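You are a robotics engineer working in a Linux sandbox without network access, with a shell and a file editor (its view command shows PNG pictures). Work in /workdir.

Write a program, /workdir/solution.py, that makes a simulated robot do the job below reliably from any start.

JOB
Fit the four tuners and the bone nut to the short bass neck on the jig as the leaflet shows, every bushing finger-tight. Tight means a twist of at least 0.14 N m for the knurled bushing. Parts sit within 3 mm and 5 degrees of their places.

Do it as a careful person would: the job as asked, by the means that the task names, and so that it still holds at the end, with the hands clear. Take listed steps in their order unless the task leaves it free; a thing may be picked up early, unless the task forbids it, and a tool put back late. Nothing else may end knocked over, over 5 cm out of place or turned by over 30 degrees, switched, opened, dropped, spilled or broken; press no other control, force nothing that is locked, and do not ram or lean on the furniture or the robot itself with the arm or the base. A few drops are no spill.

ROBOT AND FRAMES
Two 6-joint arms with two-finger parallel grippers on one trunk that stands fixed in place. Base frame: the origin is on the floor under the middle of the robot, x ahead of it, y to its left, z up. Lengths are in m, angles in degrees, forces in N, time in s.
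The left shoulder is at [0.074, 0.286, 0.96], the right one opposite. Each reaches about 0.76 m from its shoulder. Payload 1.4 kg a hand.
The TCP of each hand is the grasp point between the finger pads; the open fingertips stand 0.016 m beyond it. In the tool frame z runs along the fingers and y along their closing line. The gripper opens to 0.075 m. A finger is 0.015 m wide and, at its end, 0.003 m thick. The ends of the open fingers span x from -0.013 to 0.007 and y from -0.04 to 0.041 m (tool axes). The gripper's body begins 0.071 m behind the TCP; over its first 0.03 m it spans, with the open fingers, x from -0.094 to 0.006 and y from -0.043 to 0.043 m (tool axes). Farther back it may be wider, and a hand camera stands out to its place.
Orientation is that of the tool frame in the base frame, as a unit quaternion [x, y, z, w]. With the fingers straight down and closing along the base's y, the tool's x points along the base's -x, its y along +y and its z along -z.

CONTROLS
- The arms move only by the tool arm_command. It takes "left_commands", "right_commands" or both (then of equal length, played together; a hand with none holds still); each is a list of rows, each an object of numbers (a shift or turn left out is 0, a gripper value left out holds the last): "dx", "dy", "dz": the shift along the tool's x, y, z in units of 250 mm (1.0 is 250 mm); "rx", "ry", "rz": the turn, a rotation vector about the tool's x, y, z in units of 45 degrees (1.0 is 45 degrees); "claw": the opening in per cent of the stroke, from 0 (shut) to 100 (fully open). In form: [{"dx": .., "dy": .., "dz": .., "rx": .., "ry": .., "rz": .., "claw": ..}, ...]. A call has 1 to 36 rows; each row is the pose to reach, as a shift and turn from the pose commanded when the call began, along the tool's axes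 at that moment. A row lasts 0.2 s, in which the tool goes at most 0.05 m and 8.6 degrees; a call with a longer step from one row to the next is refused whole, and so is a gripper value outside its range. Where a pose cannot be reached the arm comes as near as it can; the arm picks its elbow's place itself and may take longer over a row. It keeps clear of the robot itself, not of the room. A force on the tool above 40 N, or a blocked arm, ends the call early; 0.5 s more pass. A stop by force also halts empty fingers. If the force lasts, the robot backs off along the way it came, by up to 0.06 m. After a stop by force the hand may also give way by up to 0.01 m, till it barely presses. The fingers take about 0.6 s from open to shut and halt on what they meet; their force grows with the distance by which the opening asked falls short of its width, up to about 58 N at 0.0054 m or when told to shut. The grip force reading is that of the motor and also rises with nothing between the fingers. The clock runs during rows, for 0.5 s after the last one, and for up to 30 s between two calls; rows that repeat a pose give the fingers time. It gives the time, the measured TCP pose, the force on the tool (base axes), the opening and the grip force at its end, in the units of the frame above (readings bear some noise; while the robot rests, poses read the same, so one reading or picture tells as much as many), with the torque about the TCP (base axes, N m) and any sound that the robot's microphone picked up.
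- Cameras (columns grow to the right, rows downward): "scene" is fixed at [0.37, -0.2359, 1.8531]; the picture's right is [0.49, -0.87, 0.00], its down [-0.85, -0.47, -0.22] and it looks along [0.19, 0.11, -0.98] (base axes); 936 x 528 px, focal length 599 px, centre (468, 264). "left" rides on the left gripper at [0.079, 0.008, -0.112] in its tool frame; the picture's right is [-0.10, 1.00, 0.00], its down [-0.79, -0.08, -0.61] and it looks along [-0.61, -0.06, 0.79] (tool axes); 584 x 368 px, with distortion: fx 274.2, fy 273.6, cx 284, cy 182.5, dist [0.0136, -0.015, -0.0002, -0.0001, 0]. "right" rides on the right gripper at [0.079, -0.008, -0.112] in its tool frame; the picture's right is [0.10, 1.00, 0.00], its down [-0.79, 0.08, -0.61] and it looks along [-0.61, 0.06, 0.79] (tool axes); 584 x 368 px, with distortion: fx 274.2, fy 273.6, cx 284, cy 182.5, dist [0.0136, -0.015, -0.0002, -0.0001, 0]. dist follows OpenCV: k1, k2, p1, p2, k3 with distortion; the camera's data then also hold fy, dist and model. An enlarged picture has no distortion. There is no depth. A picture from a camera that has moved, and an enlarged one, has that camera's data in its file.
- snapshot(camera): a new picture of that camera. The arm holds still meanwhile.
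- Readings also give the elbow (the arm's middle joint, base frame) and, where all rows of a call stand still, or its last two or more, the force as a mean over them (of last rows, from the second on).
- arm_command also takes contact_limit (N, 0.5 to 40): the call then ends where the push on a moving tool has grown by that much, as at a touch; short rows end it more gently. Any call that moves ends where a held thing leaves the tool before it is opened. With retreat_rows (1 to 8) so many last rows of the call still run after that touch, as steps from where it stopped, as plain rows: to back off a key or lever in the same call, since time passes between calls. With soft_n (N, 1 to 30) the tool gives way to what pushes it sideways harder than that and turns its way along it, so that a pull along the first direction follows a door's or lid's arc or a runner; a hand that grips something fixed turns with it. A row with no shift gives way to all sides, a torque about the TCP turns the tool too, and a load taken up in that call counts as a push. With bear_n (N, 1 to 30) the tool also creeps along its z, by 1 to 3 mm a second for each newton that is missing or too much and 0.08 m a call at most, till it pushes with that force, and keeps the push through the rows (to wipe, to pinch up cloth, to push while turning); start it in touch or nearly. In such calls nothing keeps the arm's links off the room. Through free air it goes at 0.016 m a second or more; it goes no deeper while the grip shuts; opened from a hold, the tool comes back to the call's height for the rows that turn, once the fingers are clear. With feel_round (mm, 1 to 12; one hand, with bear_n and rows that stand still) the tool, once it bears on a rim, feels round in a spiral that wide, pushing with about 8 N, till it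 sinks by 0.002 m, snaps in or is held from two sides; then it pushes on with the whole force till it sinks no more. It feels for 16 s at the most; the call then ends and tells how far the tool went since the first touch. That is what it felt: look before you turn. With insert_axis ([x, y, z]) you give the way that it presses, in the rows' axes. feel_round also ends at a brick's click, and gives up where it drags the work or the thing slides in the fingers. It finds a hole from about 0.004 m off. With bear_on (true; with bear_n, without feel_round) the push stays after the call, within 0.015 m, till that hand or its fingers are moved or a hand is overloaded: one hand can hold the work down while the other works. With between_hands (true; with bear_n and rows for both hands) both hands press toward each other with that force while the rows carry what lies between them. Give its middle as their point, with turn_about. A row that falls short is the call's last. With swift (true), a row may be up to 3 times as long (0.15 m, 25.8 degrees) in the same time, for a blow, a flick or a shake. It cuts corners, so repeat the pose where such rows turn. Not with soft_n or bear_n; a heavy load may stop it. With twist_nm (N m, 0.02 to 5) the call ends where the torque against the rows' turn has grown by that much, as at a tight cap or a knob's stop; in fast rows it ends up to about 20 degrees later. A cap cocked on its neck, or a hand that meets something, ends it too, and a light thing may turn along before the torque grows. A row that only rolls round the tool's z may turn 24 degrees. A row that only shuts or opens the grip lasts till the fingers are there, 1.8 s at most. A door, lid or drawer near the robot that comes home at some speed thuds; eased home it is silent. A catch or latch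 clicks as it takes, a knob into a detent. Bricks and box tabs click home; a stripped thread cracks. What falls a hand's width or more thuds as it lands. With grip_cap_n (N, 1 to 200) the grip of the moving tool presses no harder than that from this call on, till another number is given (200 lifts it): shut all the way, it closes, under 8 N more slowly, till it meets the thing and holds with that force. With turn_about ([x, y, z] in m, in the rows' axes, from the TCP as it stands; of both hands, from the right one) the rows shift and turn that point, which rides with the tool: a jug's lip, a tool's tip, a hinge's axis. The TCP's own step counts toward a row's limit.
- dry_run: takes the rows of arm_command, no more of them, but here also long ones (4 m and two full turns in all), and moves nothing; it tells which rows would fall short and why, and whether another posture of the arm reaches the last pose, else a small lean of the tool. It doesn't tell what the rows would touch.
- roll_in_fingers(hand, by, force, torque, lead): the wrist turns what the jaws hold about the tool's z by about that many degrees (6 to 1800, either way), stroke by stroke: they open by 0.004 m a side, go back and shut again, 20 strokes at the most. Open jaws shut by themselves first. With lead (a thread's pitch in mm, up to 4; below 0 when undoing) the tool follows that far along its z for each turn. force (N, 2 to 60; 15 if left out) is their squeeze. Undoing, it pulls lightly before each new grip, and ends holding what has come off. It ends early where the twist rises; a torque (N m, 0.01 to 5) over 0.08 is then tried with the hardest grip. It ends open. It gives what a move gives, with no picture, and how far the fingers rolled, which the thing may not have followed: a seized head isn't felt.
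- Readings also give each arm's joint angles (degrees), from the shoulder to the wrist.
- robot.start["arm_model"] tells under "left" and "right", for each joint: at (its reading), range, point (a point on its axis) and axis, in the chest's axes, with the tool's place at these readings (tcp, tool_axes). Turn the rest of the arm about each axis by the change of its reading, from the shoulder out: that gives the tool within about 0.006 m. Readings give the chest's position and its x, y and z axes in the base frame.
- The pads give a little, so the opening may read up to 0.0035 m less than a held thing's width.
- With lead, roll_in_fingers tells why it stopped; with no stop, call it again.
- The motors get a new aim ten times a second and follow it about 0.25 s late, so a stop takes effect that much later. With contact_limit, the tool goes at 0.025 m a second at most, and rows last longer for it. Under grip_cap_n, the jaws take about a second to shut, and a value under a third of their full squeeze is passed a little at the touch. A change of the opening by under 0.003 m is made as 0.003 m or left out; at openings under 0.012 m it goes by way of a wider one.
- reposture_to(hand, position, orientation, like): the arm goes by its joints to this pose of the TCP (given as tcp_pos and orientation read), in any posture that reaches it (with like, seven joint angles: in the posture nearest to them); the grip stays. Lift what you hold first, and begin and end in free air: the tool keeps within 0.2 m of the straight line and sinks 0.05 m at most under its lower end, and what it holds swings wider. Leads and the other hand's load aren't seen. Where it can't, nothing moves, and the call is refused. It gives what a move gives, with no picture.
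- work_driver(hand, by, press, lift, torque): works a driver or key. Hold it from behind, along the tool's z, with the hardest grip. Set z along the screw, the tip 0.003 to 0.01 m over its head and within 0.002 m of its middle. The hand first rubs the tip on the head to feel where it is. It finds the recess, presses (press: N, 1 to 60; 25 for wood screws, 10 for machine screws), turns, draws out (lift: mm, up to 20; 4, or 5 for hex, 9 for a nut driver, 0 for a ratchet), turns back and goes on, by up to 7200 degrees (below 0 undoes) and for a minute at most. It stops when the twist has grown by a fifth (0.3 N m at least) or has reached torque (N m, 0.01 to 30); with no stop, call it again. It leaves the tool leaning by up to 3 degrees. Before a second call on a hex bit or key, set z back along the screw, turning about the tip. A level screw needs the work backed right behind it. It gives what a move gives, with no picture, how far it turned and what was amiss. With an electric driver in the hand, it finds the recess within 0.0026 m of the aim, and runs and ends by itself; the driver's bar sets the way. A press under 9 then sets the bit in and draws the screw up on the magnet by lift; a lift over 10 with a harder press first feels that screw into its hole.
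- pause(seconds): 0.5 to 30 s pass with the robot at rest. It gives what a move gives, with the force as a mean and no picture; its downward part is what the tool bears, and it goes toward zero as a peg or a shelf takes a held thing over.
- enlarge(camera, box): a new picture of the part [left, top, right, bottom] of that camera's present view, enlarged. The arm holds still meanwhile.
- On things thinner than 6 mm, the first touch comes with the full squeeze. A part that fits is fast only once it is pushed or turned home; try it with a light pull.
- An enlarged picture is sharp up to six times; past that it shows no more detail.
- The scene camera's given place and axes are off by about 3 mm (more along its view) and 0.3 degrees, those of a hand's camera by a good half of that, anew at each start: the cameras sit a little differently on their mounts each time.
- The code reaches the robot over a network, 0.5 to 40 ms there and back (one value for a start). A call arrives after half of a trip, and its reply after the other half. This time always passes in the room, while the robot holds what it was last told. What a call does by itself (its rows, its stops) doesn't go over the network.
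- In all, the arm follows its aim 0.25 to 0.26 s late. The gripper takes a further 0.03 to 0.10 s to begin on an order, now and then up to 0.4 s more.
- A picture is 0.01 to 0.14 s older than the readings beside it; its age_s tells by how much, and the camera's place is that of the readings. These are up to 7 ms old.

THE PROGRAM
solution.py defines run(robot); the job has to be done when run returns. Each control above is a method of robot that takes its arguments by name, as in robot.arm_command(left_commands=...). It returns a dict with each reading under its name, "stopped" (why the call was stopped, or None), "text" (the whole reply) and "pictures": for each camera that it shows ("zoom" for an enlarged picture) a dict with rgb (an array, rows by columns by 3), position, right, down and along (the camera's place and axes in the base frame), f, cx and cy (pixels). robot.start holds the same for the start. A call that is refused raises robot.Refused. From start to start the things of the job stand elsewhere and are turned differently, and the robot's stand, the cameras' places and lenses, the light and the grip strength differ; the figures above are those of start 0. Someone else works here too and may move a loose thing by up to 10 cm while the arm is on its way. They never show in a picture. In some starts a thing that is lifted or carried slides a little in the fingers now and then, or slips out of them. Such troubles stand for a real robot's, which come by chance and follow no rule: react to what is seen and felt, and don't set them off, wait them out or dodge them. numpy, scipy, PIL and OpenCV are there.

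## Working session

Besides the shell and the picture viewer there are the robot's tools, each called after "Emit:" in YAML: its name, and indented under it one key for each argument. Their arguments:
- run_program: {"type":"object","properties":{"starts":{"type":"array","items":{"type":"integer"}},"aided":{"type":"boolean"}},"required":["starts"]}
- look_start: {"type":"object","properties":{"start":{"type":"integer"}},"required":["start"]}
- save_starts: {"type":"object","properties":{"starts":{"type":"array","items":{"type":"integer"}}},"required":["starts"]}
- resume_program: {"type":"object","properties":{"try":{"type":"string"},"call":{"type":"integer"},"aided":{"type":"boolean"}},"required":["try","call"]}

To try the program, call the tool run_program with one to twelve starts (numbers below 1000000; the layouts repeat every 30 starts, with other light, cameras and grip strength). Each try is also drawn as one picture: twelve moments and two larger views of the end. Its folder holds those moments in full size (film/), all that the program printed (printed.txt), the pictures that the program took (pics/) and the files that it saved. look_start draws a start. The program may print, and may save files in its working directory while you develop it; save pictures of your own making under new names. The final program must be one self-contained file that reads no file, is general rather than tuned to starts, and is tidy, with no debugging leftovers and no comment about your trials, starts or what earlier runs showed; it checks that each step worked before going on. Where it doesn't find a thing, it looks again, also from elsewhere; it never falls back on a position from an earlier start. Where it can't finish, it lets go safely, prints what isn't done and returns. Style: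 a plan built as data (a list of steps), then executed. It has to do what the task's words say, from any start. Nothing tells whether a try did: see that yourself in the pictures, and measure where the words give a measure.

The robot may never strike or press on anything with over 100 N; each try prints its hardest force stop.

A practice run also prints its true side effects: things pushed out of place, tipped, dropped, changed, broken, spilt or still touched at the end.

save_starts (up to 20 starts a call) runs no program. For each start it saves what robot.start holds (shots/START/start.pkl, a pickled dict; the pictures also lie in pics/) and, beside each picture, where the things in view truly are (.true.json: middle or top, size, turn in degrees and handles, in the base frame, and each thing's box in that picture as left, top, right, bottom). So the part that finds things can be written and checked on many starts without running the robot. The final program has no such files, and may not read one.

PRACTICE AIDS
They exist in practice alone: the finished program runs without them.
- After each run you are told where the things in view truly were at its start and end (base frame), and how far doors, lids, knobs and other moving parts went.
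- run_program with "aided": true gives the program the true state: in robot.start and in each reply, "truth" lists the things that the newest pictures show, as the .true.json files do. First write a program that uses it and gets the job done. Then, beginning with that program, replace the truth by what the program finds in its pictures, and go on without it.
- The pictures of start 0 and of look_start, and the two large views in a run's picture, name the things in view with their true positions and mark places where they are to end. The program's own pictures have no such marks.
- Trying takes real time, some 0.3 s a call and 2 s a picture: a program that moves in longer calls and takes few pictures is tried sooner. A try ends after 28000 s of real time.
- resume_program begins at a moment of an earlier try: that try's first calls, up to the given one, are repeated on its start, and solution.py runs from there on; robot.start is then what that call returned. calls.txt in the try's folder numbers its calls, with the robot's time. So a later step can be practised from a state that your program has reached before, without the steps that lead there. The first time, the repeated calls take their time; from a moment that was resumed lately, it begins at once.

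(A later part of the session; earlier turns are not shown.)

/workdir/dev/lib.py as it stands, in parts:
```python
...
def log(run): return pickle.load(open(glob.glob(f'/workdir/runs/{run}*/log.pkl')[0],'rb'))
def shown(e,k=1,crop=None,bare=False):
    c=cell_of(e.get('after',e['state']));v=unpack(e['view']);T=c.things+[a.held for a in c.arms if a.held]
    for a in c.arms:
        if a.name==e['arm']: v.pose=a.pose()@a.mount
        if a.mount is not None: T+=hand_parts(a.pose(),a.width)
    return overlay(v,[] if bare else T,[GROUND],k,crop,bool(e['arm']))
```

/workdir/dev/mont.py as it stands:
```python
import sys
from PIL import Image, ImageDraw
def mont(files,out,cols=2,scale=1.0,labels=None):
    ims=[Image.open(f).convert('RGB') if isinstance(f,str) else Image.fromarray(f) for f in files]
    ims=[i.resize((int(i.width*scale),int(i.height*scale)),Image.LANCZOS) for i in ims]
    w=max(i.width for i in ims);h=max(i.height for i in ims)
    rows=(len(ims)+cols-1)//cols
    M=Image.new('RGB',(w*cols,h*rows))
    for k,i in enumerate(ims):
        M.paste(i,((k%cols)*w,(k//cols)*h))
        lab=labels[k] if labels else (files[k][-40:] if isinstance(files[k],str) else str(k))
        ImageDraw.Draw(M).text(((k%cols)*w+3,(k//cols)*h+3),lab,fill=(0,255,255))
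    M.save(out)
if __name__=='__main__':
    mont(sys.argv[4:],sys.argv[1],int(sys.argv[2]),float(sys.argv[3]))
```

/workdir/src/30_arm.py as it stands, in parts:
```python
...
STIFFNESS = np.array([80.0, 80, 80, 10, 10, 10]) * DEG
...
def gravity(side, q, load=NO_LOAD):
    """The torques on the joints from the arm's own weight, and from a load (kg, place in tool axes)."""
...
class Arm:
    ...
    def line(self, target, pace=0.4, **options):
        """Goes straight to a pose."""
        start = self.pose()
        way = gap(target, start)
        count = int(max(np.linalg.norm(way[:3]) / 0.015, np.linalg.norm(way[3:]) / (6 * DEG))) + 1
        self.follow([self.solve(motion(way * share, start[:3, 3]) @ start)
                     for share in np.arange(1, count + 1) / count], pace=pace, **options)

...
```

Emit:
resume_program:
  try: "012_start1"
  call: 173

```text
start 1: the program ran to its end; ended at 287 s after 51 calls; force stops 0; side effects: none; picture: runs/016_start1/film.png
truly, at the start (base frame, m): short bass neck middle [0.529, 0.241, 0.754], turned -92.0 degrees; bone nut middle [0.488, -0.161, 0.745], turned 88.0 degrees; bass tuner middle [0.425, 0.506, 0.766], turned 176.0 degrees; washer middle [0.435, 0.116, 0.756], turned -90.0 degrees; bass tuner middle [0.426, 0.393, 0.766], turned -111.0 degrees; washer middle [0.436, 0.068, 0.756], turned -90.0 degrees; bass tuner middle [0.42, 0.318, 0.766], turned -69.0 degrees; washer middle [0.436, 0.02, 0.756], turned -90.0 degrees; bass tuner middle [0.416, 0.21, 0.766], turned 90.0 degrees; washer middle [0.436, -0.028, 0.756], turned -90.0 degrees; knurled bushing middle [0.407, -0.254, 0.744], turned 35.0 degrees; knurled bushing middle [0.504, -0.098, 0.744], turned -122.0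 degrees; knurled bushing middle [0.375, -0.091, 0.744], turned 75.0 degrees; knurled bushing middle [0.642, -0.244, 0.744], turned 43.0 degrees; washer rest middle [0.436, 0.016, 0.747], turned -90.0 degrees; valve middle [0.518, -0.445, 0.793], turned -90.0 degrees
truly, at the end (base frame, m): short bass neck middle [0.653, 0.148, 0.805], turned -88.0 degrees; bone nut middle [0.488, -0.161, 0.745], turned 88.0 degrees; bass tuner middle [0.68, 0.28, 0.784], turned -89.0 degrees; washer middle [0.435, 0.116, 0.756], turned -90.0 degrees; bass tuner middle [0.68, 0.415, 0.784], turned -89.0 degrees; washer middle [0.436, 0.068, 0.756], turned -90.0 degrees; bass tuner middle [0.68, 0.37, 0.784], turned -90.0 degrees; washer middle [0.436, 0.02, 0.756], turned -90.0 degrees; bass tuner middle [0.68, 0.325, 0.784], turned -90.0 degrees; washer middle [0.436, -0.028, 0.756], turned -90.0 degrees; knurled bushing middle [0.407, -0.254, 0.744], turned 35.0 degrees; knurled bushing middle [0.504, -0.098, 0.744], turned -122.0 degrees; knurled bushing middle [0.375, -0.091, 0.744], turned 75.0 degrees; knurled bushing middle [0.642, -0.244, 0.744], turned 43.0 degrees; tuner leaflet middle [0.86, 0.233, 0.873], turned -86.0 degrees; washer rest middle [0.436, 0.016, 0.747], turned -90.0 degrees
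Traceback (most recent call last):
  File "solution.py", line 1555, in run
    fit_neck(cell, 0); note(cell, "step")
    ~~~~~~~~^^^^^^^^^
  File "solution.py", line 1374, in fit_neck
    cell.refit(arm, [cell.look(arm)], neck, spread(1, 3, 1, 0.5))
                     ~~~~~~~~~^^^^^
  File "solution.py", line 1493, in look
    view = _look(self, arm, *a, **k)
  File "solution.py", line 958, in look
    raise Setback(f"the {arm.name} camera does not show what it should")
<run_path>.Setback: the left camera does not show what it should
```

```bash
cd /workdir && cut -c1-150 runs/016_start1/log.txt | sed 's/  */ /g'; cd dev; python -c "
from lib import *
L=log('016');print([(e['n'],e['tag'][0]) for e in L])
E=[e for e in L if e['view']][-7:-1]
mont([shown(e) if e['arm'] else cv2.resize(shown(e),(584,330)) for e in E],'/tmp/a.png',2,labels=[str(e['n']) for e in E])"
```

```text
[174 0s] resumed 012_start1 173 off 0.79
[174 0s] LEG neck left y -300 cant 20 lean -25 roll 2 width 44.2 cost 1.2 cpu 2.9
[176 238s] look l [-0.9 -1.2 -0.6 0.1 0.1 -0. ] q 0.68 n 505 cpu 0.4
[176 238s] refit neck [ 0. 0.1 -0. -0. 0. 0. ] q 0.70 n 231
[178 241s] settle [-3.2 2.3 -1.8 -0.4 0.6 0.3] -> [ 0.2 0.8 -0.4 -0.4 -0.3 0.2] 1 steps 
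[180 242s] look l [ 0.3 0.3 0. -0. -0.1 -0. ] q 0.80 n 354 cpu 0.4
[181 244s] settle [-3.1 1.1 -6. -0.2 0.5 0.1] -> [-1.4 0.1 -0.7 -0.4 -0.2 -0.3] 1 steps 
[182 246s] fingers 0.0 -> 44.7 52 N
[184 248s] look l [ 0.5 0.2 0.3 0. -0.2 -0. ] q 0.69 n 242 cpu 0.3
[185 248s] refit neck [-2.8 -0.2 -3.7 -0.4 0.9 -0.1] q 0.84 n 985
[185 248s] head [-107.7 89.6 1.3 -0.4 0.4 -2. ] w 44.7 F [0.0, -0.3, -4.8] lag [ 0. -2.8 -1.2 -1.6 -0.2 -0.2]
[187 250s] look l [ 0.2 0.3 -0.4 0. -0. 0. ] q 0.55 n 275 cpu 0.3
[188 250s] refit neck [-0.4 0.6 -0.1 -0. 0.1 0.1] q 0.86 n 1008
[188 250s] head [-101.8 90.2 63.5 -0.2 -0.8 -1.9] w 44.7 F [0.1, 1.0, -5.2] lag [ 0.2 -3.1 -1.2 -1.8 0.5 -0.2]
[190 254s] look l [ 0.8 -0.1 0.1 -0.1 0. 0. ] q 0.53 n 329 cpu 0.3
[191 254s] refit neck [-0.2 0.1 0. 0. -0.5 0.1] q 0.81 n 946
[191 254s] head [ 4.6 -2.1 66.6 0. -3.4 0. ] w 44.7 F [-7.4, 1.6, -3.3] lag [ 0.1 -0.7 -0.4 -2.7 0.3 0. ]
[194 258s] settle [-4.2 0.8 -6.1 0.3 1.2 -0.3] -> [-0.2 -0.1 0.3 0. -0.2 -0.1] 2 steps 
[195 258s] look l [ 0.2 0.1 0.2 -0. -0. -0. ] q 0.53 n 357 cpu 0.3
[196 258s] refit neck [ 0.2 -0.9 -0.4 -0. -0.3 -0. ] q 0.79 n 944
[196 258s] head [ 0.7 -0.6 50.3 1.4 -2.1 0.1] w 44.7 F [-6.7, 2.2, -4.8] lag [ 0.1 -0.2 -1.6 -1.7 -0.7 -0.3]
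[205 269s] settle [-2.8 0.8 -3.9 0.1 0.4 0.2] -> [-1.5 -0.3 -0.9 -0.2 -0.6 -0.3] 8 steps FAILED
[206 269s] look l [-0.1 -0.1 0.2 -0. -0. -0. ] q 0.53 n 356 cpu 0.3
[207 269s] refit neck [ 0.2 -0.9 0.1 0.1 -0.1 -0. ] q 0.79 n 944
[207 269s] head [ 1.7 -0.7 48. 1.8 -1.5 0.3] w 44.7 F [-2.9, 0.5, -4.8] lag [ 0.1 -2.1 -1.8 -1.3 -0.1 -0.4]
[212 276s] settle [-7.5 1.8 -8.4 0.3 1.5 -0. ] -> [-0.5 0.1 -2.9 -0.6 -1. -0.3] 4 steps 
[213 276s] look l [-0. -0. 0.1 -0. -0. -0. ] q 0.54 n 355 cpu 0.3
[214 276s] refit neck [-0.1 0.4 -0.2 -0. -0. 0. ] q 0.80 n 944
[214 276s] head [ 0.4 0.3 49.7 2.1 -1.1 0.3] w 44.7 F [-6.3, 2.1, -4.6] lag [-0. -0.8 -0. -2.9 0.4 -0.4]
[216 278s] look l [-0.3 -0. -0.1 0. 0. -0. ] q 0.51 n 344 cpu 0.3
[217 278s] refit neck [-1.4 -0.2 3.2 0.6 -0. 0.2] q 0.77 n 946
[217 278s] head [ 7.8 -1.6 39.4 2.2 -3.9 -0. ] w 44.7 F [6.3, -1.4, -3.3] lag [ 0. -3.8 0.8 -4.1 -0.9 -0.4]
[219 282s] look l [ 0.3 -0.1 0.5 0. -0. 0. ] q 0.52 n 332 cpu 0.3
[220 282s] refit neck [-7.1 1. 18.2 3.2 -0.7 1.3] q 0.72 n 975
[220 282s] head [ 7.2 -3.2 39. 3.8 -4. 1. ] w 44.7 F [-3.4, 1.0, -1.9] lag [-0.4 0.8 -0.9 -1.7 -2.3 0.6]
[222 285s] fingers 58.2 -> 57.7 0 N
[224 287s] look l [-0.1 0. -0.1 0. 0. 0. ] q 0.23 n 603 cpu 0.8
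[(176, 'l'), (180, 'l'), (184, 'l'), (185, 'z'), (187, 'l'), (188, 'z'), (190, 'l'), (191, 'z'), (195, 'l'), (196, 'z'), (206, 'l'), (207, 'z'), (213, 'l'), (214, 'z'), (216, 'l'), (217, 'z'), (219, 'l'), (220, 'z'), (224, 'l')]
```

View /tmp/a.png

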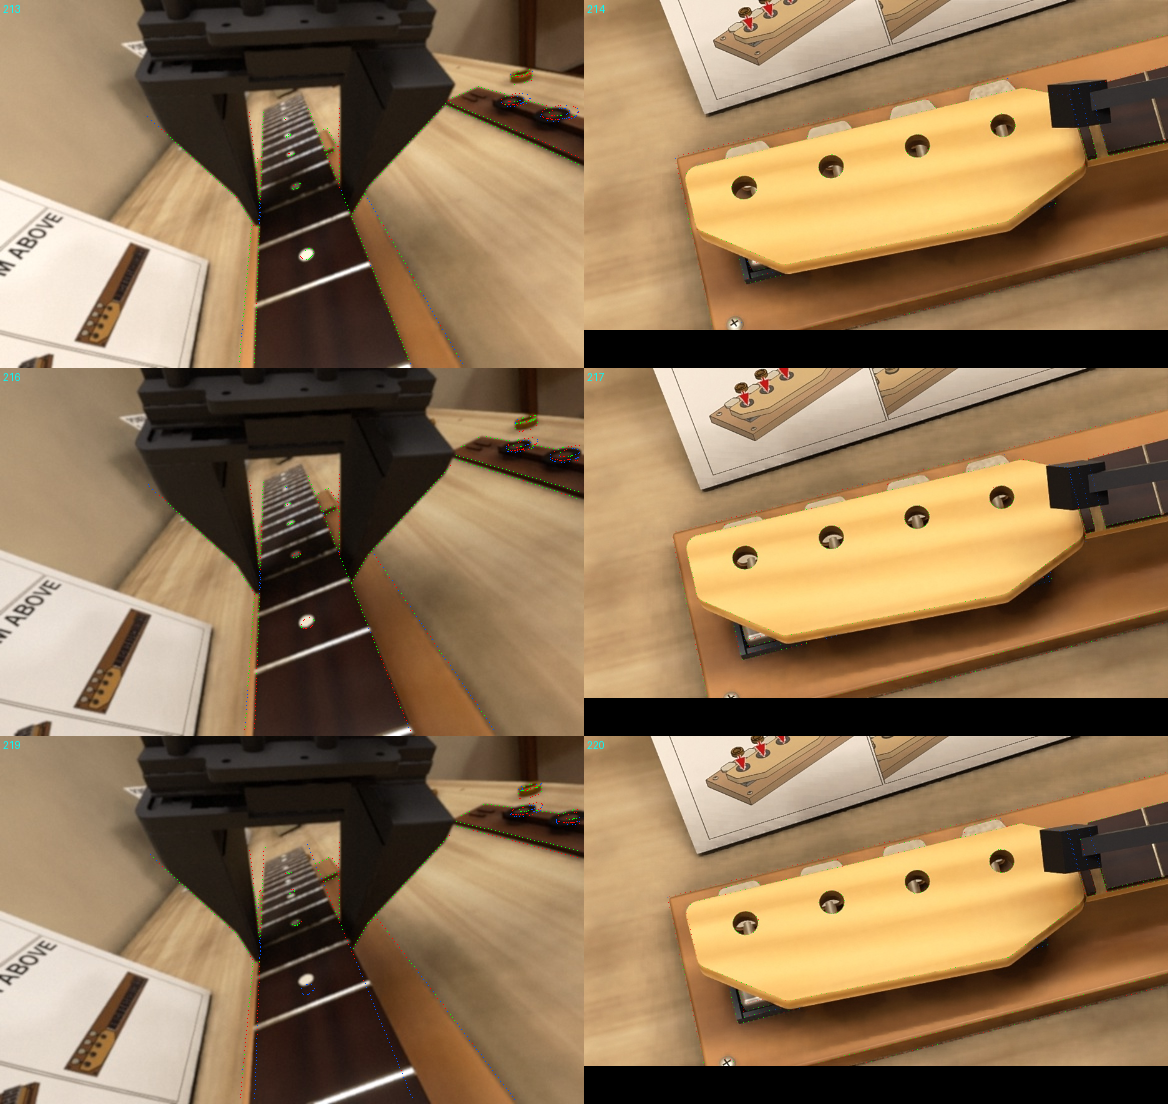

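```bash
cd /workdir/dev && python - <<'E'
from lib import *
np.set_printoptions(precision=1,floatmode='fixed')
S=pickle.load(open('../runs/016_start1/sends.pkl','rb'))
for s in S:
    own,load=gravity(s['side'],s['q1'],s['load'])
    print(s['n'],s['by'][0][:4],len(s['aims']),'daim',s['aims'][-1]-s['aim0'],'dq',s['q1']-s['q0'],'lag+sag',s['aims'][-1]-s['q1']+load/STIFFNESS)
print(s['q1'],own,gravity(-1,S[-4]['q1'],S[-4]['load'])[1],S[-4]['bias'])
E
```

```text
175 foll 4 daim [ 88.7  53.8 -11.8 -49.8 -23.6 -82.6] dq [ 88.3  53.9 -10.6 -49.3 -23.4 -82.6] lag+sag [-0.2  0.5 -0.8 -0.6 -0.9 -0.7]
177 foll 2 daim [-0.4  4.6 -1.3 -3.2 -0.2 -0.3] dq [-0.2  4.1 -1.3 -3.0 -0.2 -0.6] lag+sag [-0.3  0.9 -0.9 -0.8 -0.9 -0.4]
178 step 1 daim [-0.2 -1.1  0.2  2.2 -0.2  0.4] dq [-0.2 -0.1  0.0  0.9 -0.2  0.0] lag+sag [-0.3 -0.1 -0.7  0.5 -0.9  0.1]
179 foll 2 daim [-0.2  5.0 -1.6 -4.7  0.0 -0.0] dq [-0.1  4.0 -1.7 -3.0  0.0 -0.0] lag+sag [-0.4  0.9 -0.6 -1.2 -0.8  0.0]
181 step 1 daim [ 0.4  0.8 -0.1  1.0  2.0  0.9] dq [ 0.1  0.7 -0.1  0.0  0.4  0.4] lag+sag [-0.0  1.1 -0.6 -0.2  0.8  0.5]
182 fing 1 daim [0.0 0.0 0.0 0.0 0.0 0.0] dq [-0.0  0.1 -0.1  0.3  0.0  0.1] lag+sag [-0.0  1.0 -0.5 -0.5  0.8  0.4]
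183 foll 2 daim [ 0.2 -8.0 -0.7  2.3 -1.1 -0.7] dq [ 0.1 -4.1 -0.0  3.4 -0.1 -0.1] lag+sag [ 0.0 -1.5 -0.3  0.6  0.3  0.2]
186 foll 4 daim [ 0.3 -6.3 -5.3  9.9  1.2  0.0] dq [ 0.1 -6.1 -5.2 10.2  0.5 -0.0] lag+sag [ 0.2 -1.7 -0.2  0.5  0.9  0.2]
189 foll 10 daim [  8.3  33.8 -54.8  17.9   4.9   9.7] dq [  8.4  31.5 -55.6  18.7   5.1   9.5] lag+sag [ 0.1  1.0  0.6 -0.0  0.5  0.5]
192 foll 2 daim [ 0.5  1.9  0.8 -1.9  1.5 -1.2] dq [ 0.2  1.3  0.4 -1.2  1.2 -0.1] lag+sag [ 0.3  1.6  1.0 -0.7  0.6 -0.6]
193 step 1 daim [-0.2  0.5 -1.7  2.4 -1.5  0.6] dq [-0.0  0.0 -0.0  0.3 -0.1 -0.0] lag+sag [ 0.1  2.0 -0.7  1.4 -0.8  0.1]
194 step 1 daim [-0.0  0.2 -0.0  0.2 -0.2 -0.0] dq [-0.0  0.6 -0.1  0.7 -0.3 -0.1] lag+sag [ 0.1  1.6 -0.6  0.8 -0.6  0.1]
197 foll 1 daim [-0.0 -1.9  1.6 -2.5  0.8 -0.7] dq [-0.0 -0.1  0.0 -0.3  0.1 -0.3] lag+sag [ 0.0 -0.2  1.0 -1.4  0.0 -0.2]
198 step 1 daim [ 0.0  2.4 -1.6  1.4  1.0  1.3] dq [ 0.0  0.2 -0.1  0.1  0.6  0.6] lag+sag [ 0.0  2.0 -0.6 -0.2  0.4  0.4]
199 step 1 daim [ 0.0  0.2 -0.1  0.1 -1.4 -1.1] dq [-0.0  0.5 -0.6 -0.1 -0.2 -0.2] lag+sag [ 0.1  1.6 -0.1 -0.0 -0.9 -0.5]
200 step 1 daim [-0.0 -1.8 -0.6  1.5 -0.2  0.6] dq [ 0.0 -0.0 -2.0  1.8 -0.3 -0.0] lag+sag [ 0.0 -0.2  1.3 -0.2 -0.7  0.0]
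201 step 1 daim [ 0.0  3.0 -2.0  1.3  0.7  0.0] dq [-0.0  1.8 -1.2  0.7  0.0  0.0] lag+sag [0.1 1.0 0.5 0.2 0.0 0.0]
202 step 1 daim [-0.0 -1.3 -1.2  0.7  0.0  0.0] dq [-0.0 -0.1  0.1 -0.0  0.0 -0.0] lag+sag [ 0.1 -0.2 -0.8  0.9  0.0  0.0]
203 step 1 daim [-0.0 -0.1  0.1  0.2  0.0 -0.0] dq [-0.0  0.0 -0.4  0.2  0.0  0.0] lag+sag [ 0.1 -0.3 -0.3  0.8  0.0  0.0]
204 step 1 daim [-0.0  0.0 -0.4  0.2  0.0  0.0] dq [-0.0 -0.0 -0.0  0.1 -0.0 -0.0] lag+sag [ 0.1 -0.3 -0.7  0.9  0.0  0.0]
205 step 1 daim [-0.0 -0.0 -0.0  0.2 -0.0 -0.0] dq [-0.0 -0.0  0.0  0.0  0.0  0.0] lag+sag [ 0.1 -0.3 -0.7  1.1  0.0  0.0]
208 foll 1 daim [-0.1 -4.3  5.8 -5.4 -0.9 -0.7] dq [-0.1 -2.0  2.6 -2.7 -0.1 -0.3] lag+sag [ 0.0 -2.7  2.5 -1.4 -0.8 -0.4]
209 step 1 daim [ 0.0  5.0 -3.1  3.8 -0.2  0.5] dq [-0.0  1.2 -2.5  2.9 -0.5 -0.1] lag+sag [ 0.1  1.1  1.8 -0.6 -0.4  0.1]
210 step 1 daim [-0.0  1.1 -2.5  0.2  1.7  1.0] dq [ 0.0  0.4 -0.4  0.0  0.6  0.5] lag+sag [ 0.0  1.9 -0.3 -0.3  0.6  0.6]
211 step 1 daim [ 0.0  0.3 -0.4  1.4 -0.6 -0.6] dq [ 0.0  0.1 -0.0  0.1 -0.1 -0.1] lag+sag [ 0.0  2.1 -0.7  0.9  0.2  0.2]
212 step 1 daim [ 0.0  0.2 -0.0  0.2  0.8 -0.1] dq [ 0.1  1.3 -1.7  1.5  0.5  0.0] lag+sag [-0.0  1.0  1.0 -0.5  0.4  0.0]
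215 foll 2 daim [ 0.0 -5.6  9.3 -9.9 -1.5 -0.7] dq [-0.0 -2.6  8.5 -8.7 -0.2 -0.7] lag+sag [ 0.0 -2.0  1.9 -1.4 -0.9  0.1]
218 foll 3 daim [-1.1  7.1 -4.5  2.8 -3.3  1.2] dq [-0.7  2.5 -2.7  0.4 -1.9  0.2] lag+sag [-0.4  2.6  0.1  1.0 -2.1  1.0]
221 let_ 1 daim [ 0.5 -1.0  0.2  1.2  2.3 -0.5] dq [ 0.1 -0.0  0.0  0.0  0.1 -0.1] lag+sag [-0.1 -0.2 -0.7 -0.5 -0.1  0.1]
222 fing 1 daim [0.0 0.0 0.0 0.0 0.0 0.0] dq [ 0.0 -0.0 -0.0 -0.0 -0.0 -0.0] lag+sag [-0.1 -0.2 -0.7 -0.5 -0.1  0.1]
223 foll 4 daim [  0.9 -10.0   6.4   3.3   0.3   0.9] dq [ 0.4 -8.1  4.5  2.4 -0.0  0.7] lag+sag [ 0.3 -2.1  1.2  0.5  0.2  0.3]
[ 16.9  60.4  43.6  46.2  72.5 -72.5] [ 0.0 12.2  5.4  0.7  0.1  0.0] [0.0 2.5 1.5 0.5 0.0 0.1] [ 0.0  0.0 -0.6 -0.4 -0.0  0.0]
```

```bash
cd /workdir/dev && cat > t23.py <<'E'
from lib import *
np.set_printoptions(precision=2,floatmode='fixed')
D=[o for s in(3,14,9) for o in pickle.load(open(f'../runs/008_start{s}/steps.pkl','rb'))]
print(D[0].keys())
A=lambda k:np.array([o[k] for o in D])
q,qc,d,q1=A('q'),A('qc'),A('d'),A('q1');g=np.array([gravity(-1,x)[0] for x in q]);post=np.arange(len(D))//75
W,H=420,300;ims=[]
cols=[(255,0,0),(0,160,0),(0,0,255),(200,140,0),(200,0,200),(0,170,170)]
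for j in range(6):
    im=np.full((H,W,3),255,np.uint8);sc=(55 if j in(1,2,3) else 90)
    for k in range(-4,5):
        cv2.line(im,(int(W/2+k*sc),0),(int(W/2+k*sc),H),(210,210,210));cv2.line(im,(0,int(H/2+k*sc)),(W,int(H/2+k*sc)),(210,210,210))
    for a,b,p in zip((qc-q)[:,j],(q1-q)[:,j],post): cv2.circle(im,(int(W/2+a*sc),int(H/2-b*sc)),1,cols[p],-1)
    ims.append(im)
for p in range(6): print(cols[p],g[post==p].mean(0),q[post==p].mean(0).round())
mont(ims,'/tmp/a.png',3)
E
python t23.py
```

```text
dict_keys(['q', 'qc0', 'qc', 'd', 'n', 'q1', 'q2', 'F', 'M', 'P'])
(255, 0, 0) [ 0.00  5.94  4.64  0.20 -0.01  0.00] [ -0.00  10.00 113.00  48.00  91.00  -1.00]
(0, 160, 0) [0.00 8.69 5.36 0.96 0.07 0.00] [  2.00  25.00  99.00  12.00  79.00 -13.00]
(0, 0, 255) [ 0.00 11.18  5.49  0.85 -0.11  0.00] [  3.00  47.00  66.00  29.00 105.00  18.00]
(200, 140, 0) [0.00 8.70 5.11 0.62 0.16 0.00] [ 21.00  28.00  93.00  32.00  70.00 -35.00]
(200, 0, 200) [ 0.00 11.95  5.75  1.17 -0.02  0.00] [14.00 53.00 63.00  8.00 93.00  2.00]
(0, 170, 170) [ 0.00 11.38  5.55  0.99  0.18 -0.00] [  3.00  49.00  69.00  15.00  60.00 -23.00]
```

View /tmp/a.png

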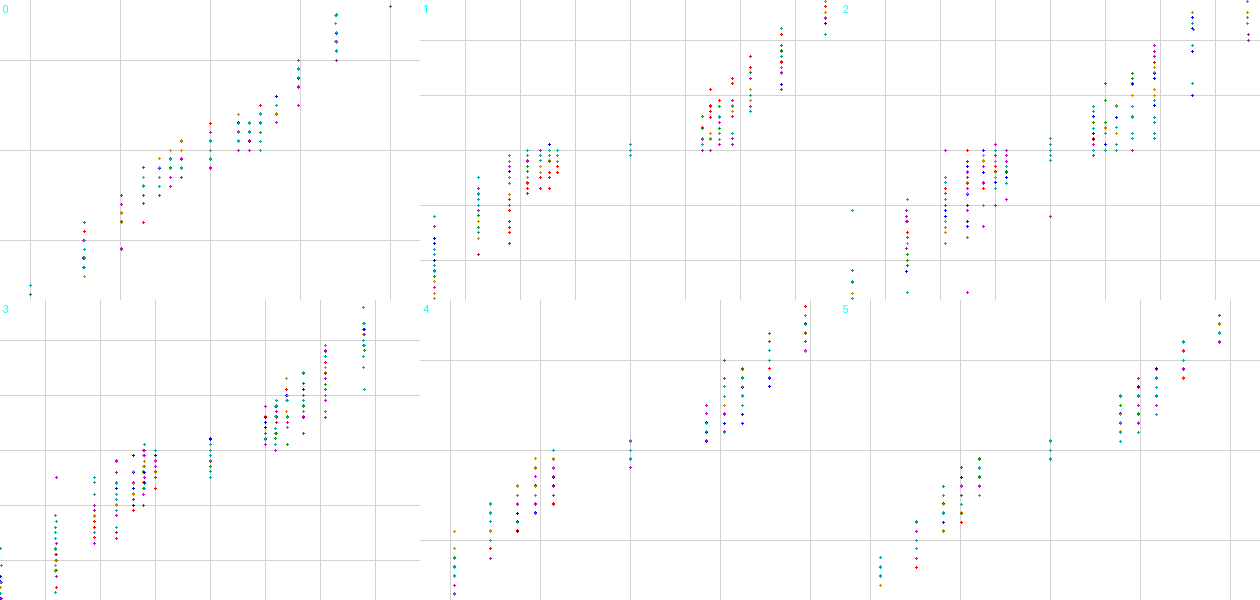

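```bash
cd /workdir; ls; wc -l src/*.py dev/*.py; ls runs | tail -20
```

```text
dev
pics
runs
shots
solution.py
src
start0
    87 src/00_head.py
   221 src/10_shapes.py
   260 src/20_vision.py
   254 src/30_arm.py
   187 src/40_cell.py
   132 src/50_grips.py
   114 src/60_moves.py
   109 src/65_neck.py
    42 src/70_rings.py
    44 dev/base.py
     5 dev/build.py
   125 dev/collect_old.py
    17 dev/common.py
   125 dev/dbg.py
    36 dev/e1.py
    12 dev/e2.py
    13 dev/e3.py
    20 dev/e4.py
     4 dev/hdr.py
    33 dev/kin.py
    49 dev/lib.py
    11 dev/mklay.py
    42 dev/mock.py
    15 dev/mont.py
    81 dev/pshape.py
    19 dev/replay.py
     5 dev/show.py
    22 dev/t1.py
    14 dev/t10.py
    39 dev/t11.py
    23 dev/t12.py
    14 dev/t13.py
    14 dev/t14.py
    30 dev/t15.py
     8 dev/t16.py
    17 dev/t17.py
     9 dev/t18.py
     6 dev/t19.py
     5 dev/t2.py
     9 dev/t20.py
    11 dev/t21.py
    18 dev/t22.py
    16 dev/t23.py
    26 dev/t3.py
    11 dev/t4.py
    17 dev/t5.py
    20 dev/t6.py
    73 dev/t7.py
    19 dev/t8.py
    39 dev/t9.py
  2522 total
009_start1
009_start10
009_start11
009_start14
009_start2
009_start3
009_start4
009_start5
009_start6
009_start7
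009_start8
010_start0
010_start1
011_start1
012_start0
012_start1
013_start1
014_start1
015_start0
016_start1
```

```bash
cd /workdir; cat src/00_head.py src/10_shapes.py
```

```text
"""Fits four tuners, their washers and bushings, and the bone nut to a bass neck on its jig.

The parts are found by laying edge models over the pictures.  The same models tell where the
hands truly are, and a filter learns from this how the arms depart from their readings.
The jig stands too far off for an upright hand, so the hands work leaning forward.
"""
import dataclasses
import functools
import itertools

import cv2
import numpy as np
from scipy.spatial import ConvexHull, cKDTree
from scipy.spatial.transform import Rotation

MM = 0.001
DEG = np.pi / 180
BENCH = 0.74


class Setback(Exception):
    """A step did not do what it should."""


# ---------------------------------------------------------------- poses (4 x 4 matrices)

def shift(x=0.0, y=0.0, z=0.0):
    pose = np.eye(4)
    pose[:3, 3] = x, y, z
    return pose


def turn(axis, degrees):
    i, j = {"x": (1, 2), "y": (2, 0), "z": (0, 1)}[axis]
    pose = np.eye(4)
    pose[i, i] = pose[j, j] = np.cos(degrees * DEG)
    pose[j, i] = np.sin(degrees * DEG)
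    pose[i, j] = -pose[j, i]
    return pose


def inverse(pose):
    out = np.eye(4)
    out[:3, :3] = pose[:3, :3].T
    out[:3, 3] = -pose[:3, :3].T @ pose[:3, 3]
    return out


def apply(pose, points):
    return np.asarray(points, float) @ pose[:3, :3].T + pose[:3, 3]


def motion(twist, pivot):
    """The move that turns by twist[3:] about the pivot and shifts by twist[:3]; one for each twist."""
    pose = np.tile(np.eye(4), twist.shape[:-1] + (1, 1))
    pose[..., :3, :3] = Rotation.from_rotvec(twist[..., 3:]).as_matrix()
    pose[..., :3, 3] = twist[..., :3] + pivot - pose[..., :3, :3] @ pivot
    return pose


def gap(pose, other):
    """The shift and the rotation vector, in base axes, that lead from other to pose."""
    spin = Rotation.from_matrix(pose[:3, :3] @ other[:3, :3].T).as_rotvec()
    return np.r_[pose[:3, 3] - other[:3, 3], spin]


def heading(pose):
    return np.arctan2(pose[1, 0], pose[0, 0]) / DEG


def slant(pose):
    return np.arccos(np.clip(pose[2, 2], -1, 1)) / DEG


def wrap(degrees, period=360):
    return (degrees + period / 2) % period - period / 2


def standing(x, y, yaw=0.0, height=0.0):
    return shift(x, y, BENCH + height) @ turn("z", yaw)


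def spread(xy, z, tilt, yaw):
    """Standard deviations of a pose, from millimetres and degrees."""
    return np.array([xy * MM, xy * MM, z * MM, tilt * DEG, tilt * DEG, yaw * DEG]) + 1e-7


# ---------------------------------------------------------------- shapes (in mm)

WALL, WOOD, CHERRY, CORK = (150, 135, 105), (175, 143, 97), (170, 110, 60), (160, 110, 62)
MAPLE, ROSEWOOD, WALNUT = (232, 182, 88), (62, 50, 50), (95, 62, 48)
BLACK, GRAPHITE, SLATE, SHADOW = (28, 28, 28), (44, 46, 48), (55, 58, 60), (55, 35, 18)
BONE, STEEL, BRASS, MIRROR = (240, 235, 212), (185, 178, 162), (235, 190, 50), None


class Solid:
    """A convex piece of a thing: its face planes, its edges, points on its skin and its colour.

    traced tells which edges are looked for in pictures: "all", "upper" or "none".
    """

    def __init__(self, corners, colour, traced="all"):
        corners = np.asarray(corners, float) * MM
        hull = ConvexHull(corners)
        self.planes, face = np.unique(np.round(hull.equations, 7), axis=0, return_inverse=True)
        self.corners, self.colour = corners[hull.vertices], colour
        self.triangles = corners[hull.simplices]
        ends, faces = [], []
        for i, simplex in enumerate(hull.simplices):
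            for k, j in enumerate(hull.neighbors[i]):
                underneath = min(self.planes[face[i], 2], self.planes[face[j], 2]) < -0.9
                wanted = traced == "all" or (traced == "upper" and not underneath)
                if i < j and face[i] != face[j] and wanted:
                    a, b = corners[np.delete(simplex, k)]
                    cuts = np.linspace(a, b, int(np.linalg.norm(b - a) / 0.02) + 2)
                    ends += zip(cuts, cuts[1:])
                    faces += [(face[i], face[j])] * (len(cuts) - 1)
        self.ends, self.faces = np.reshape(ends, (-1, 2, 3)), np.array(faces, int).reshape(-1, 2)
        normals = self.planes[self.faces, :3]
        self.sharp = (normals[:, 0] * normals[:, 1]).sum(1) < 0.5

    @functools.lru_cache(None)
    def skin(self, spacing):
        points = [self.corners]
        for triangle in self.triangles:
            tip = np.linalg.norm(np.roll(triangle, 1, 0) - np.roll(triangle, -1, 0), axis=1).argmin()
            a, b, c = np.roll(triangle, -tip, 0)
            length = max(np.linalg.norm(b - a), np.linalg.norm(c - a))
            for share in np.linspace(0, 1, int(length / spacing) + 2)[1:]:
                count = int(share * np.linalg.norm(c - b) / spacing) + 2
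                points.append(np.linspace(a + share * (b - a), a + share * (c - a), count))
        points = np.concatenate(points)
        return points[np.unique(np.round(points / (0.7 * spacing)), axis=0, return_index=True)[1]]


def prism(outline, low, high, colour, traced="all"):
    return Solid([(x, y, z) for x, y in outline for z in (low, high)], colour, traced)


def box(xs, ys, zs, colour, traced="all"):
    return Solid(list(itertools.product(xs, ys, zs)), colour, traced)


def lathe(profile, colour, x=0.0, y=0.0, sides=24, traced="all"):
    """A round piece with an upright axis, from (diameter, height) pairs."""
    angles = np.arange(sides) * 2 * np.pi / sides
    return Solid([(x + d / 2 * np.cos(a), y + d / 2 * np.sin(a), z)
                  for d, z in profile for a in angles], colour, traced)


def spot(diameter, z, colour, x=0.0, y=0.0, sides=24):
    return lathe([(diameter, z), (diameter, z + 0.06)], colour, x, y, sides)


PITCH = 45.0
BOARD, RIM, CORK_TOP = 18.0, 25.0, 23.0
CASE, THREAD_TOP, POST_TOP = 13.0, 38.0, 52.0
HEAD_BACK, HEAD_FACE, SLOT_FLOOR, FRETBOARD = 8.0, 22.0, 24.0, 29.0
NECK_AXIS, SLOT, NECK_END = -12.0, -180.0, -554.5
RIDGE, WASHER_THICK, BUSHING_HIGH, NUT_HIGH = 15.0, 2.0, 9.0, 10.5


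def half_width(y):
    return 19.0 + 9.0 * (y - SLOT) / (NECK_END - SLOT)


def jig_shape():
    """The origin is on the bench under the first pocket; the pockets follow along -y."""
    solids = [box((-52.2, 62.6), (40.0, -569.2), (0, BOARD), CHERRY),
              box((-47.0, 23.0), (-490.0, -549.5), (BOARD, CORK_TOP), CORK)]
    for x, y in itertools.product((-40.7, 50.6), (28.1, -560.3)):
        solids.append(lathe([(7.4, BOARD), (4.4, BOARD + 1.5)], STEEL, x, y, 12))
    for y in -PITCH * np.arange(4):
        high = (BOARD, RIM)
        solids.append(box((-19.5, -16.0), (y - 17.4, y + 17.4), high, SLATE))
        for side in (-1, 1):
            solids.append(box((-19.5, 19.5), (y + side * 13.5, y + side * 17.4), high, SLATE))
            solids.append(box((16.0, 19.5), (y + side * 5.5, y + side * 17.4), high, SLATE))
    return solids


def neck_shape():
    """The origin is under the first hole, level with the back of the heel."""
    def strip(start, end):
        return [(NECK_AXIS + side * half_width(y), y) for y in (start, end) for side in (-1, 1)]

    head = [(17.8, 23.8), (13.8, 27.8), (-15.9, 27.8), (-46.0, -9.9), (-52.0, -124.8),
            (-31.0, -172.0), (7.0, -172.0), (17.8, -150.0)]
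    back = [(NECK_AXIS + half_width(y) * np.cos(a), y, SLOT_FLOOR - 22 * np.sin(a))
            for y in (-172.0, -470.0) for a in np.linspace(0, np.pi, 9)]
    solids = [prism(head, HEAD_BACK, HEAD_FACE, MAPLE, "upper"),
              prism(strip(SLOT - 3, NECK_END), SLOT_FLOOR, FRETBOARD, ROSEWOOD),
              prism(strip(SLOT + 3, SLOT + 8), SLOT_FLOOR, FRETBOARD, ROSEWOOD),
              Solid(back, MAPLE, "none"),
              prism(strip(-470.0, NECK_END), 0, SLOT_FLOOR, MAPLE, "none")]
    solids += [spot(13.0, HEAD_FACE, SHADOW, 0, -PITCH * i) for i in range(4)]
    frets = SLOT - 583.2 * (1 - 0.5 ** (np.arange(18) / 12))
    solids += [spot(5.5, FRETBOARD, BONE, NECK_AXIS, frets[i - 1:i + 1].mean(), 12)
               for i in (3, 5, 7, 9, 12, 15, 17)]
    return solids


def tuner_shape():
    """The origin is under the post; the key points along x."""
    key = [(x, side * y) for x, y in ((30.6, 5.9), (44.3, 14.7), (55.0, 9.8)) for side in (-1, 1)]
    rounding = [(0, 2, 1), (2, 0, 1), (1, 2, 0), (2, 1, 0), (0, 2, CASE - 2.4), (2, 0, CASE - 2.4),
                (0.6, 2, CASE - 1), (2, 0.6, CASE - 1), (2, 2, CASE - 0.5)]
    case = [(sx * (15.2 - a), sy * (12.8 - b), z)
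            for sx in (-1, 1) for sy in (-1, 1) for a, b, z in rounding]
    return [Solid(case, STEEL), box((-13.4, 13.4), (-11, 11), (CASE - 0.5, CASE - 0.4), (225, 222, 212)),
            prism(key, 8.2, 11.7, STEEL, "upper"), box((15, 31), (-2.2, 2.2), (7.8, 12), STEEL, "none"),
            lathe([(11.8, CASE - 0.5), (11.8, THREAD_TOP - 1.5), (9, THREAD_TOP)], MIRROR),
            lathe([(9, THREAD_TOP), (9, POST_TOP - 2.5), (6.2, POST_TOP)], MIRROR),
            spot(6.2, POST_TOP, STEEL, sides=16)]


def rest_shape():
    """The origin is on the bench under the first washer; the others follow along -y."""
    return [box((-21.8, 21.8), (24.5, -224.5), (0, 6), WALNUT),
            box((-2.5, 2.5), (20, -164), (6, RIDGE), WALNUT, "none"),
            box((-7, 7), (-186, -210), (6, 11), WALNUT, "none")]


def ring_shape(outer, inner, high, wall, top, hollow):
    return [lathe([(outer, 0), (outer, high - 0.1)], wall, sides=32), spot(outer, high - 0.1, top, sides=32),
            spot(inner, high, hollow)]


def finger_shape(side):
    """In tool axes, with the pad at y = 0; from its end back to the slide."""
    sections = [[(x, side * y, z) for x in (back, 6.0) for y in (0, thick)]
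                for back, thick, z in ((-5.9, 2.9, 14.3), (-26.2, 7.5, -12.3), (-50.0, 26.1, -58.2))]
    return [Solid(sections[0] + sections[1], BLACK), Solid(sections[1] + sections[2], BLACK)]


SHAPES = {
    "jig": jig_shape(),
    "neck": neck_shape(),
    "tuner": tuner_shape(),
    "rest": rest_shape(),
    "washer": ring_shape(24, 12.7, WASHER_THICK, GRAPHITE, GRAPHITE, WALNUT),
    "bushing": ring_shape(20.3, 13.6, BUSHING_HIGH, (150, 95, 20), BRASS, (85, 62, 35)),
    "nut": [box((-19, 19), (-2.4, 2.4), (0, NUT_HIGH), BONE)],
    "bench": [box((-500, 700), (-1500, 1500), (-30, 0), WOOD, "none")],
    "rear": [box((85, 400), (-1200, 600), (0, 250), WALL, "none")],
    "side": [box((-170, 400), (-600, 0), (0, 105), WALL, "none"),
             box((-170, 400), (-600, -90), (0, 200), WALL, "none")],
    "finger+": finger_shape(1),
    "finger-": finger_shape(-1),
    "palm": [box((-94, 6), (-48, 48), (-101, -58), BLACK, "none"),
             box((-76, -12), (-32, 32), (-200, -101), BLACK, "none")],
    "camera": [box((62, 96), (-25, 25), (-132, -100), BLACK, "none"),
               box((-12, 70), (-6, 6), (-135, -112), BLACK, "none")],
}


class Thing:
    """A shape at a pose."""

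    def __init__(self, kind, pose):
        self.kind, self.pose, self.solids = kind, pose, SHAPES[kind]

    @property
    def place(self):
        return self.pose[:3, 3]

    def moved(self, move):
        return Thing(self.kind, move @ self.pose)

    def skin(self, spacing=0.004):
        return apply(self.pose, np.concatenate([solid.skin(spacing) for solid in self.solids]))


GROUND = Thing("bench", standing(0.6, 0))


def hand_parts(pose, width):
    return [Thing("finger+", pose @ shift(y=width / 2)), Thing("finger-", pose @ shift(y=-width / 2)),
            Thing("palm", pose)]


@functools.lru_cache(None)
def hand_skin(width):
    parts = hand_parts(np.eye(4), width) + [Thing("camera", np.eye(4))]
    return np.concatenate([part.skin(0.003 if "finger" in part.kind else 0.008) for part in parts])


class Relief:
    """How high the things stand over each square millimetre of the bench, with a margin round them."""

    CORNER, SIZE = np.array([0.0, -0.9]), np.array([1000, 1800])

    def __init__(self, things, margin):
        heights = np.zeros(self.SIZE, np.float32)
        solids = [apply(thing.pose, solid.corners) for thing in things for solid in thing.solids]
        for corners in sorted(solids, key=lambda corners: corners[:, 2].max()):
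            outline = cv2.convexHull(self.cells(corners)[:, ::-1].copy())
            cv2.fillConvexPoly(heights, outline, float(corners[:, 2].max() - BENCH))
        disc = cv2.getStructuringElement(cv2.MORPH_ELLIPSE, (2 * round(margin / MM) + 1,) * 2)
        self.heights = cv2.dilate(heights, disc)

    def cells(self, points):
        return np.clip(np.round((points[:, :2] - self.CORNER) / MM), 0, self.SIZE - 1).astype(np.int32)

    def headroom(self, points):
        return (points[:, 2] - BENCH - self.heights[tuple(self.cells(points).T)]).min()
```

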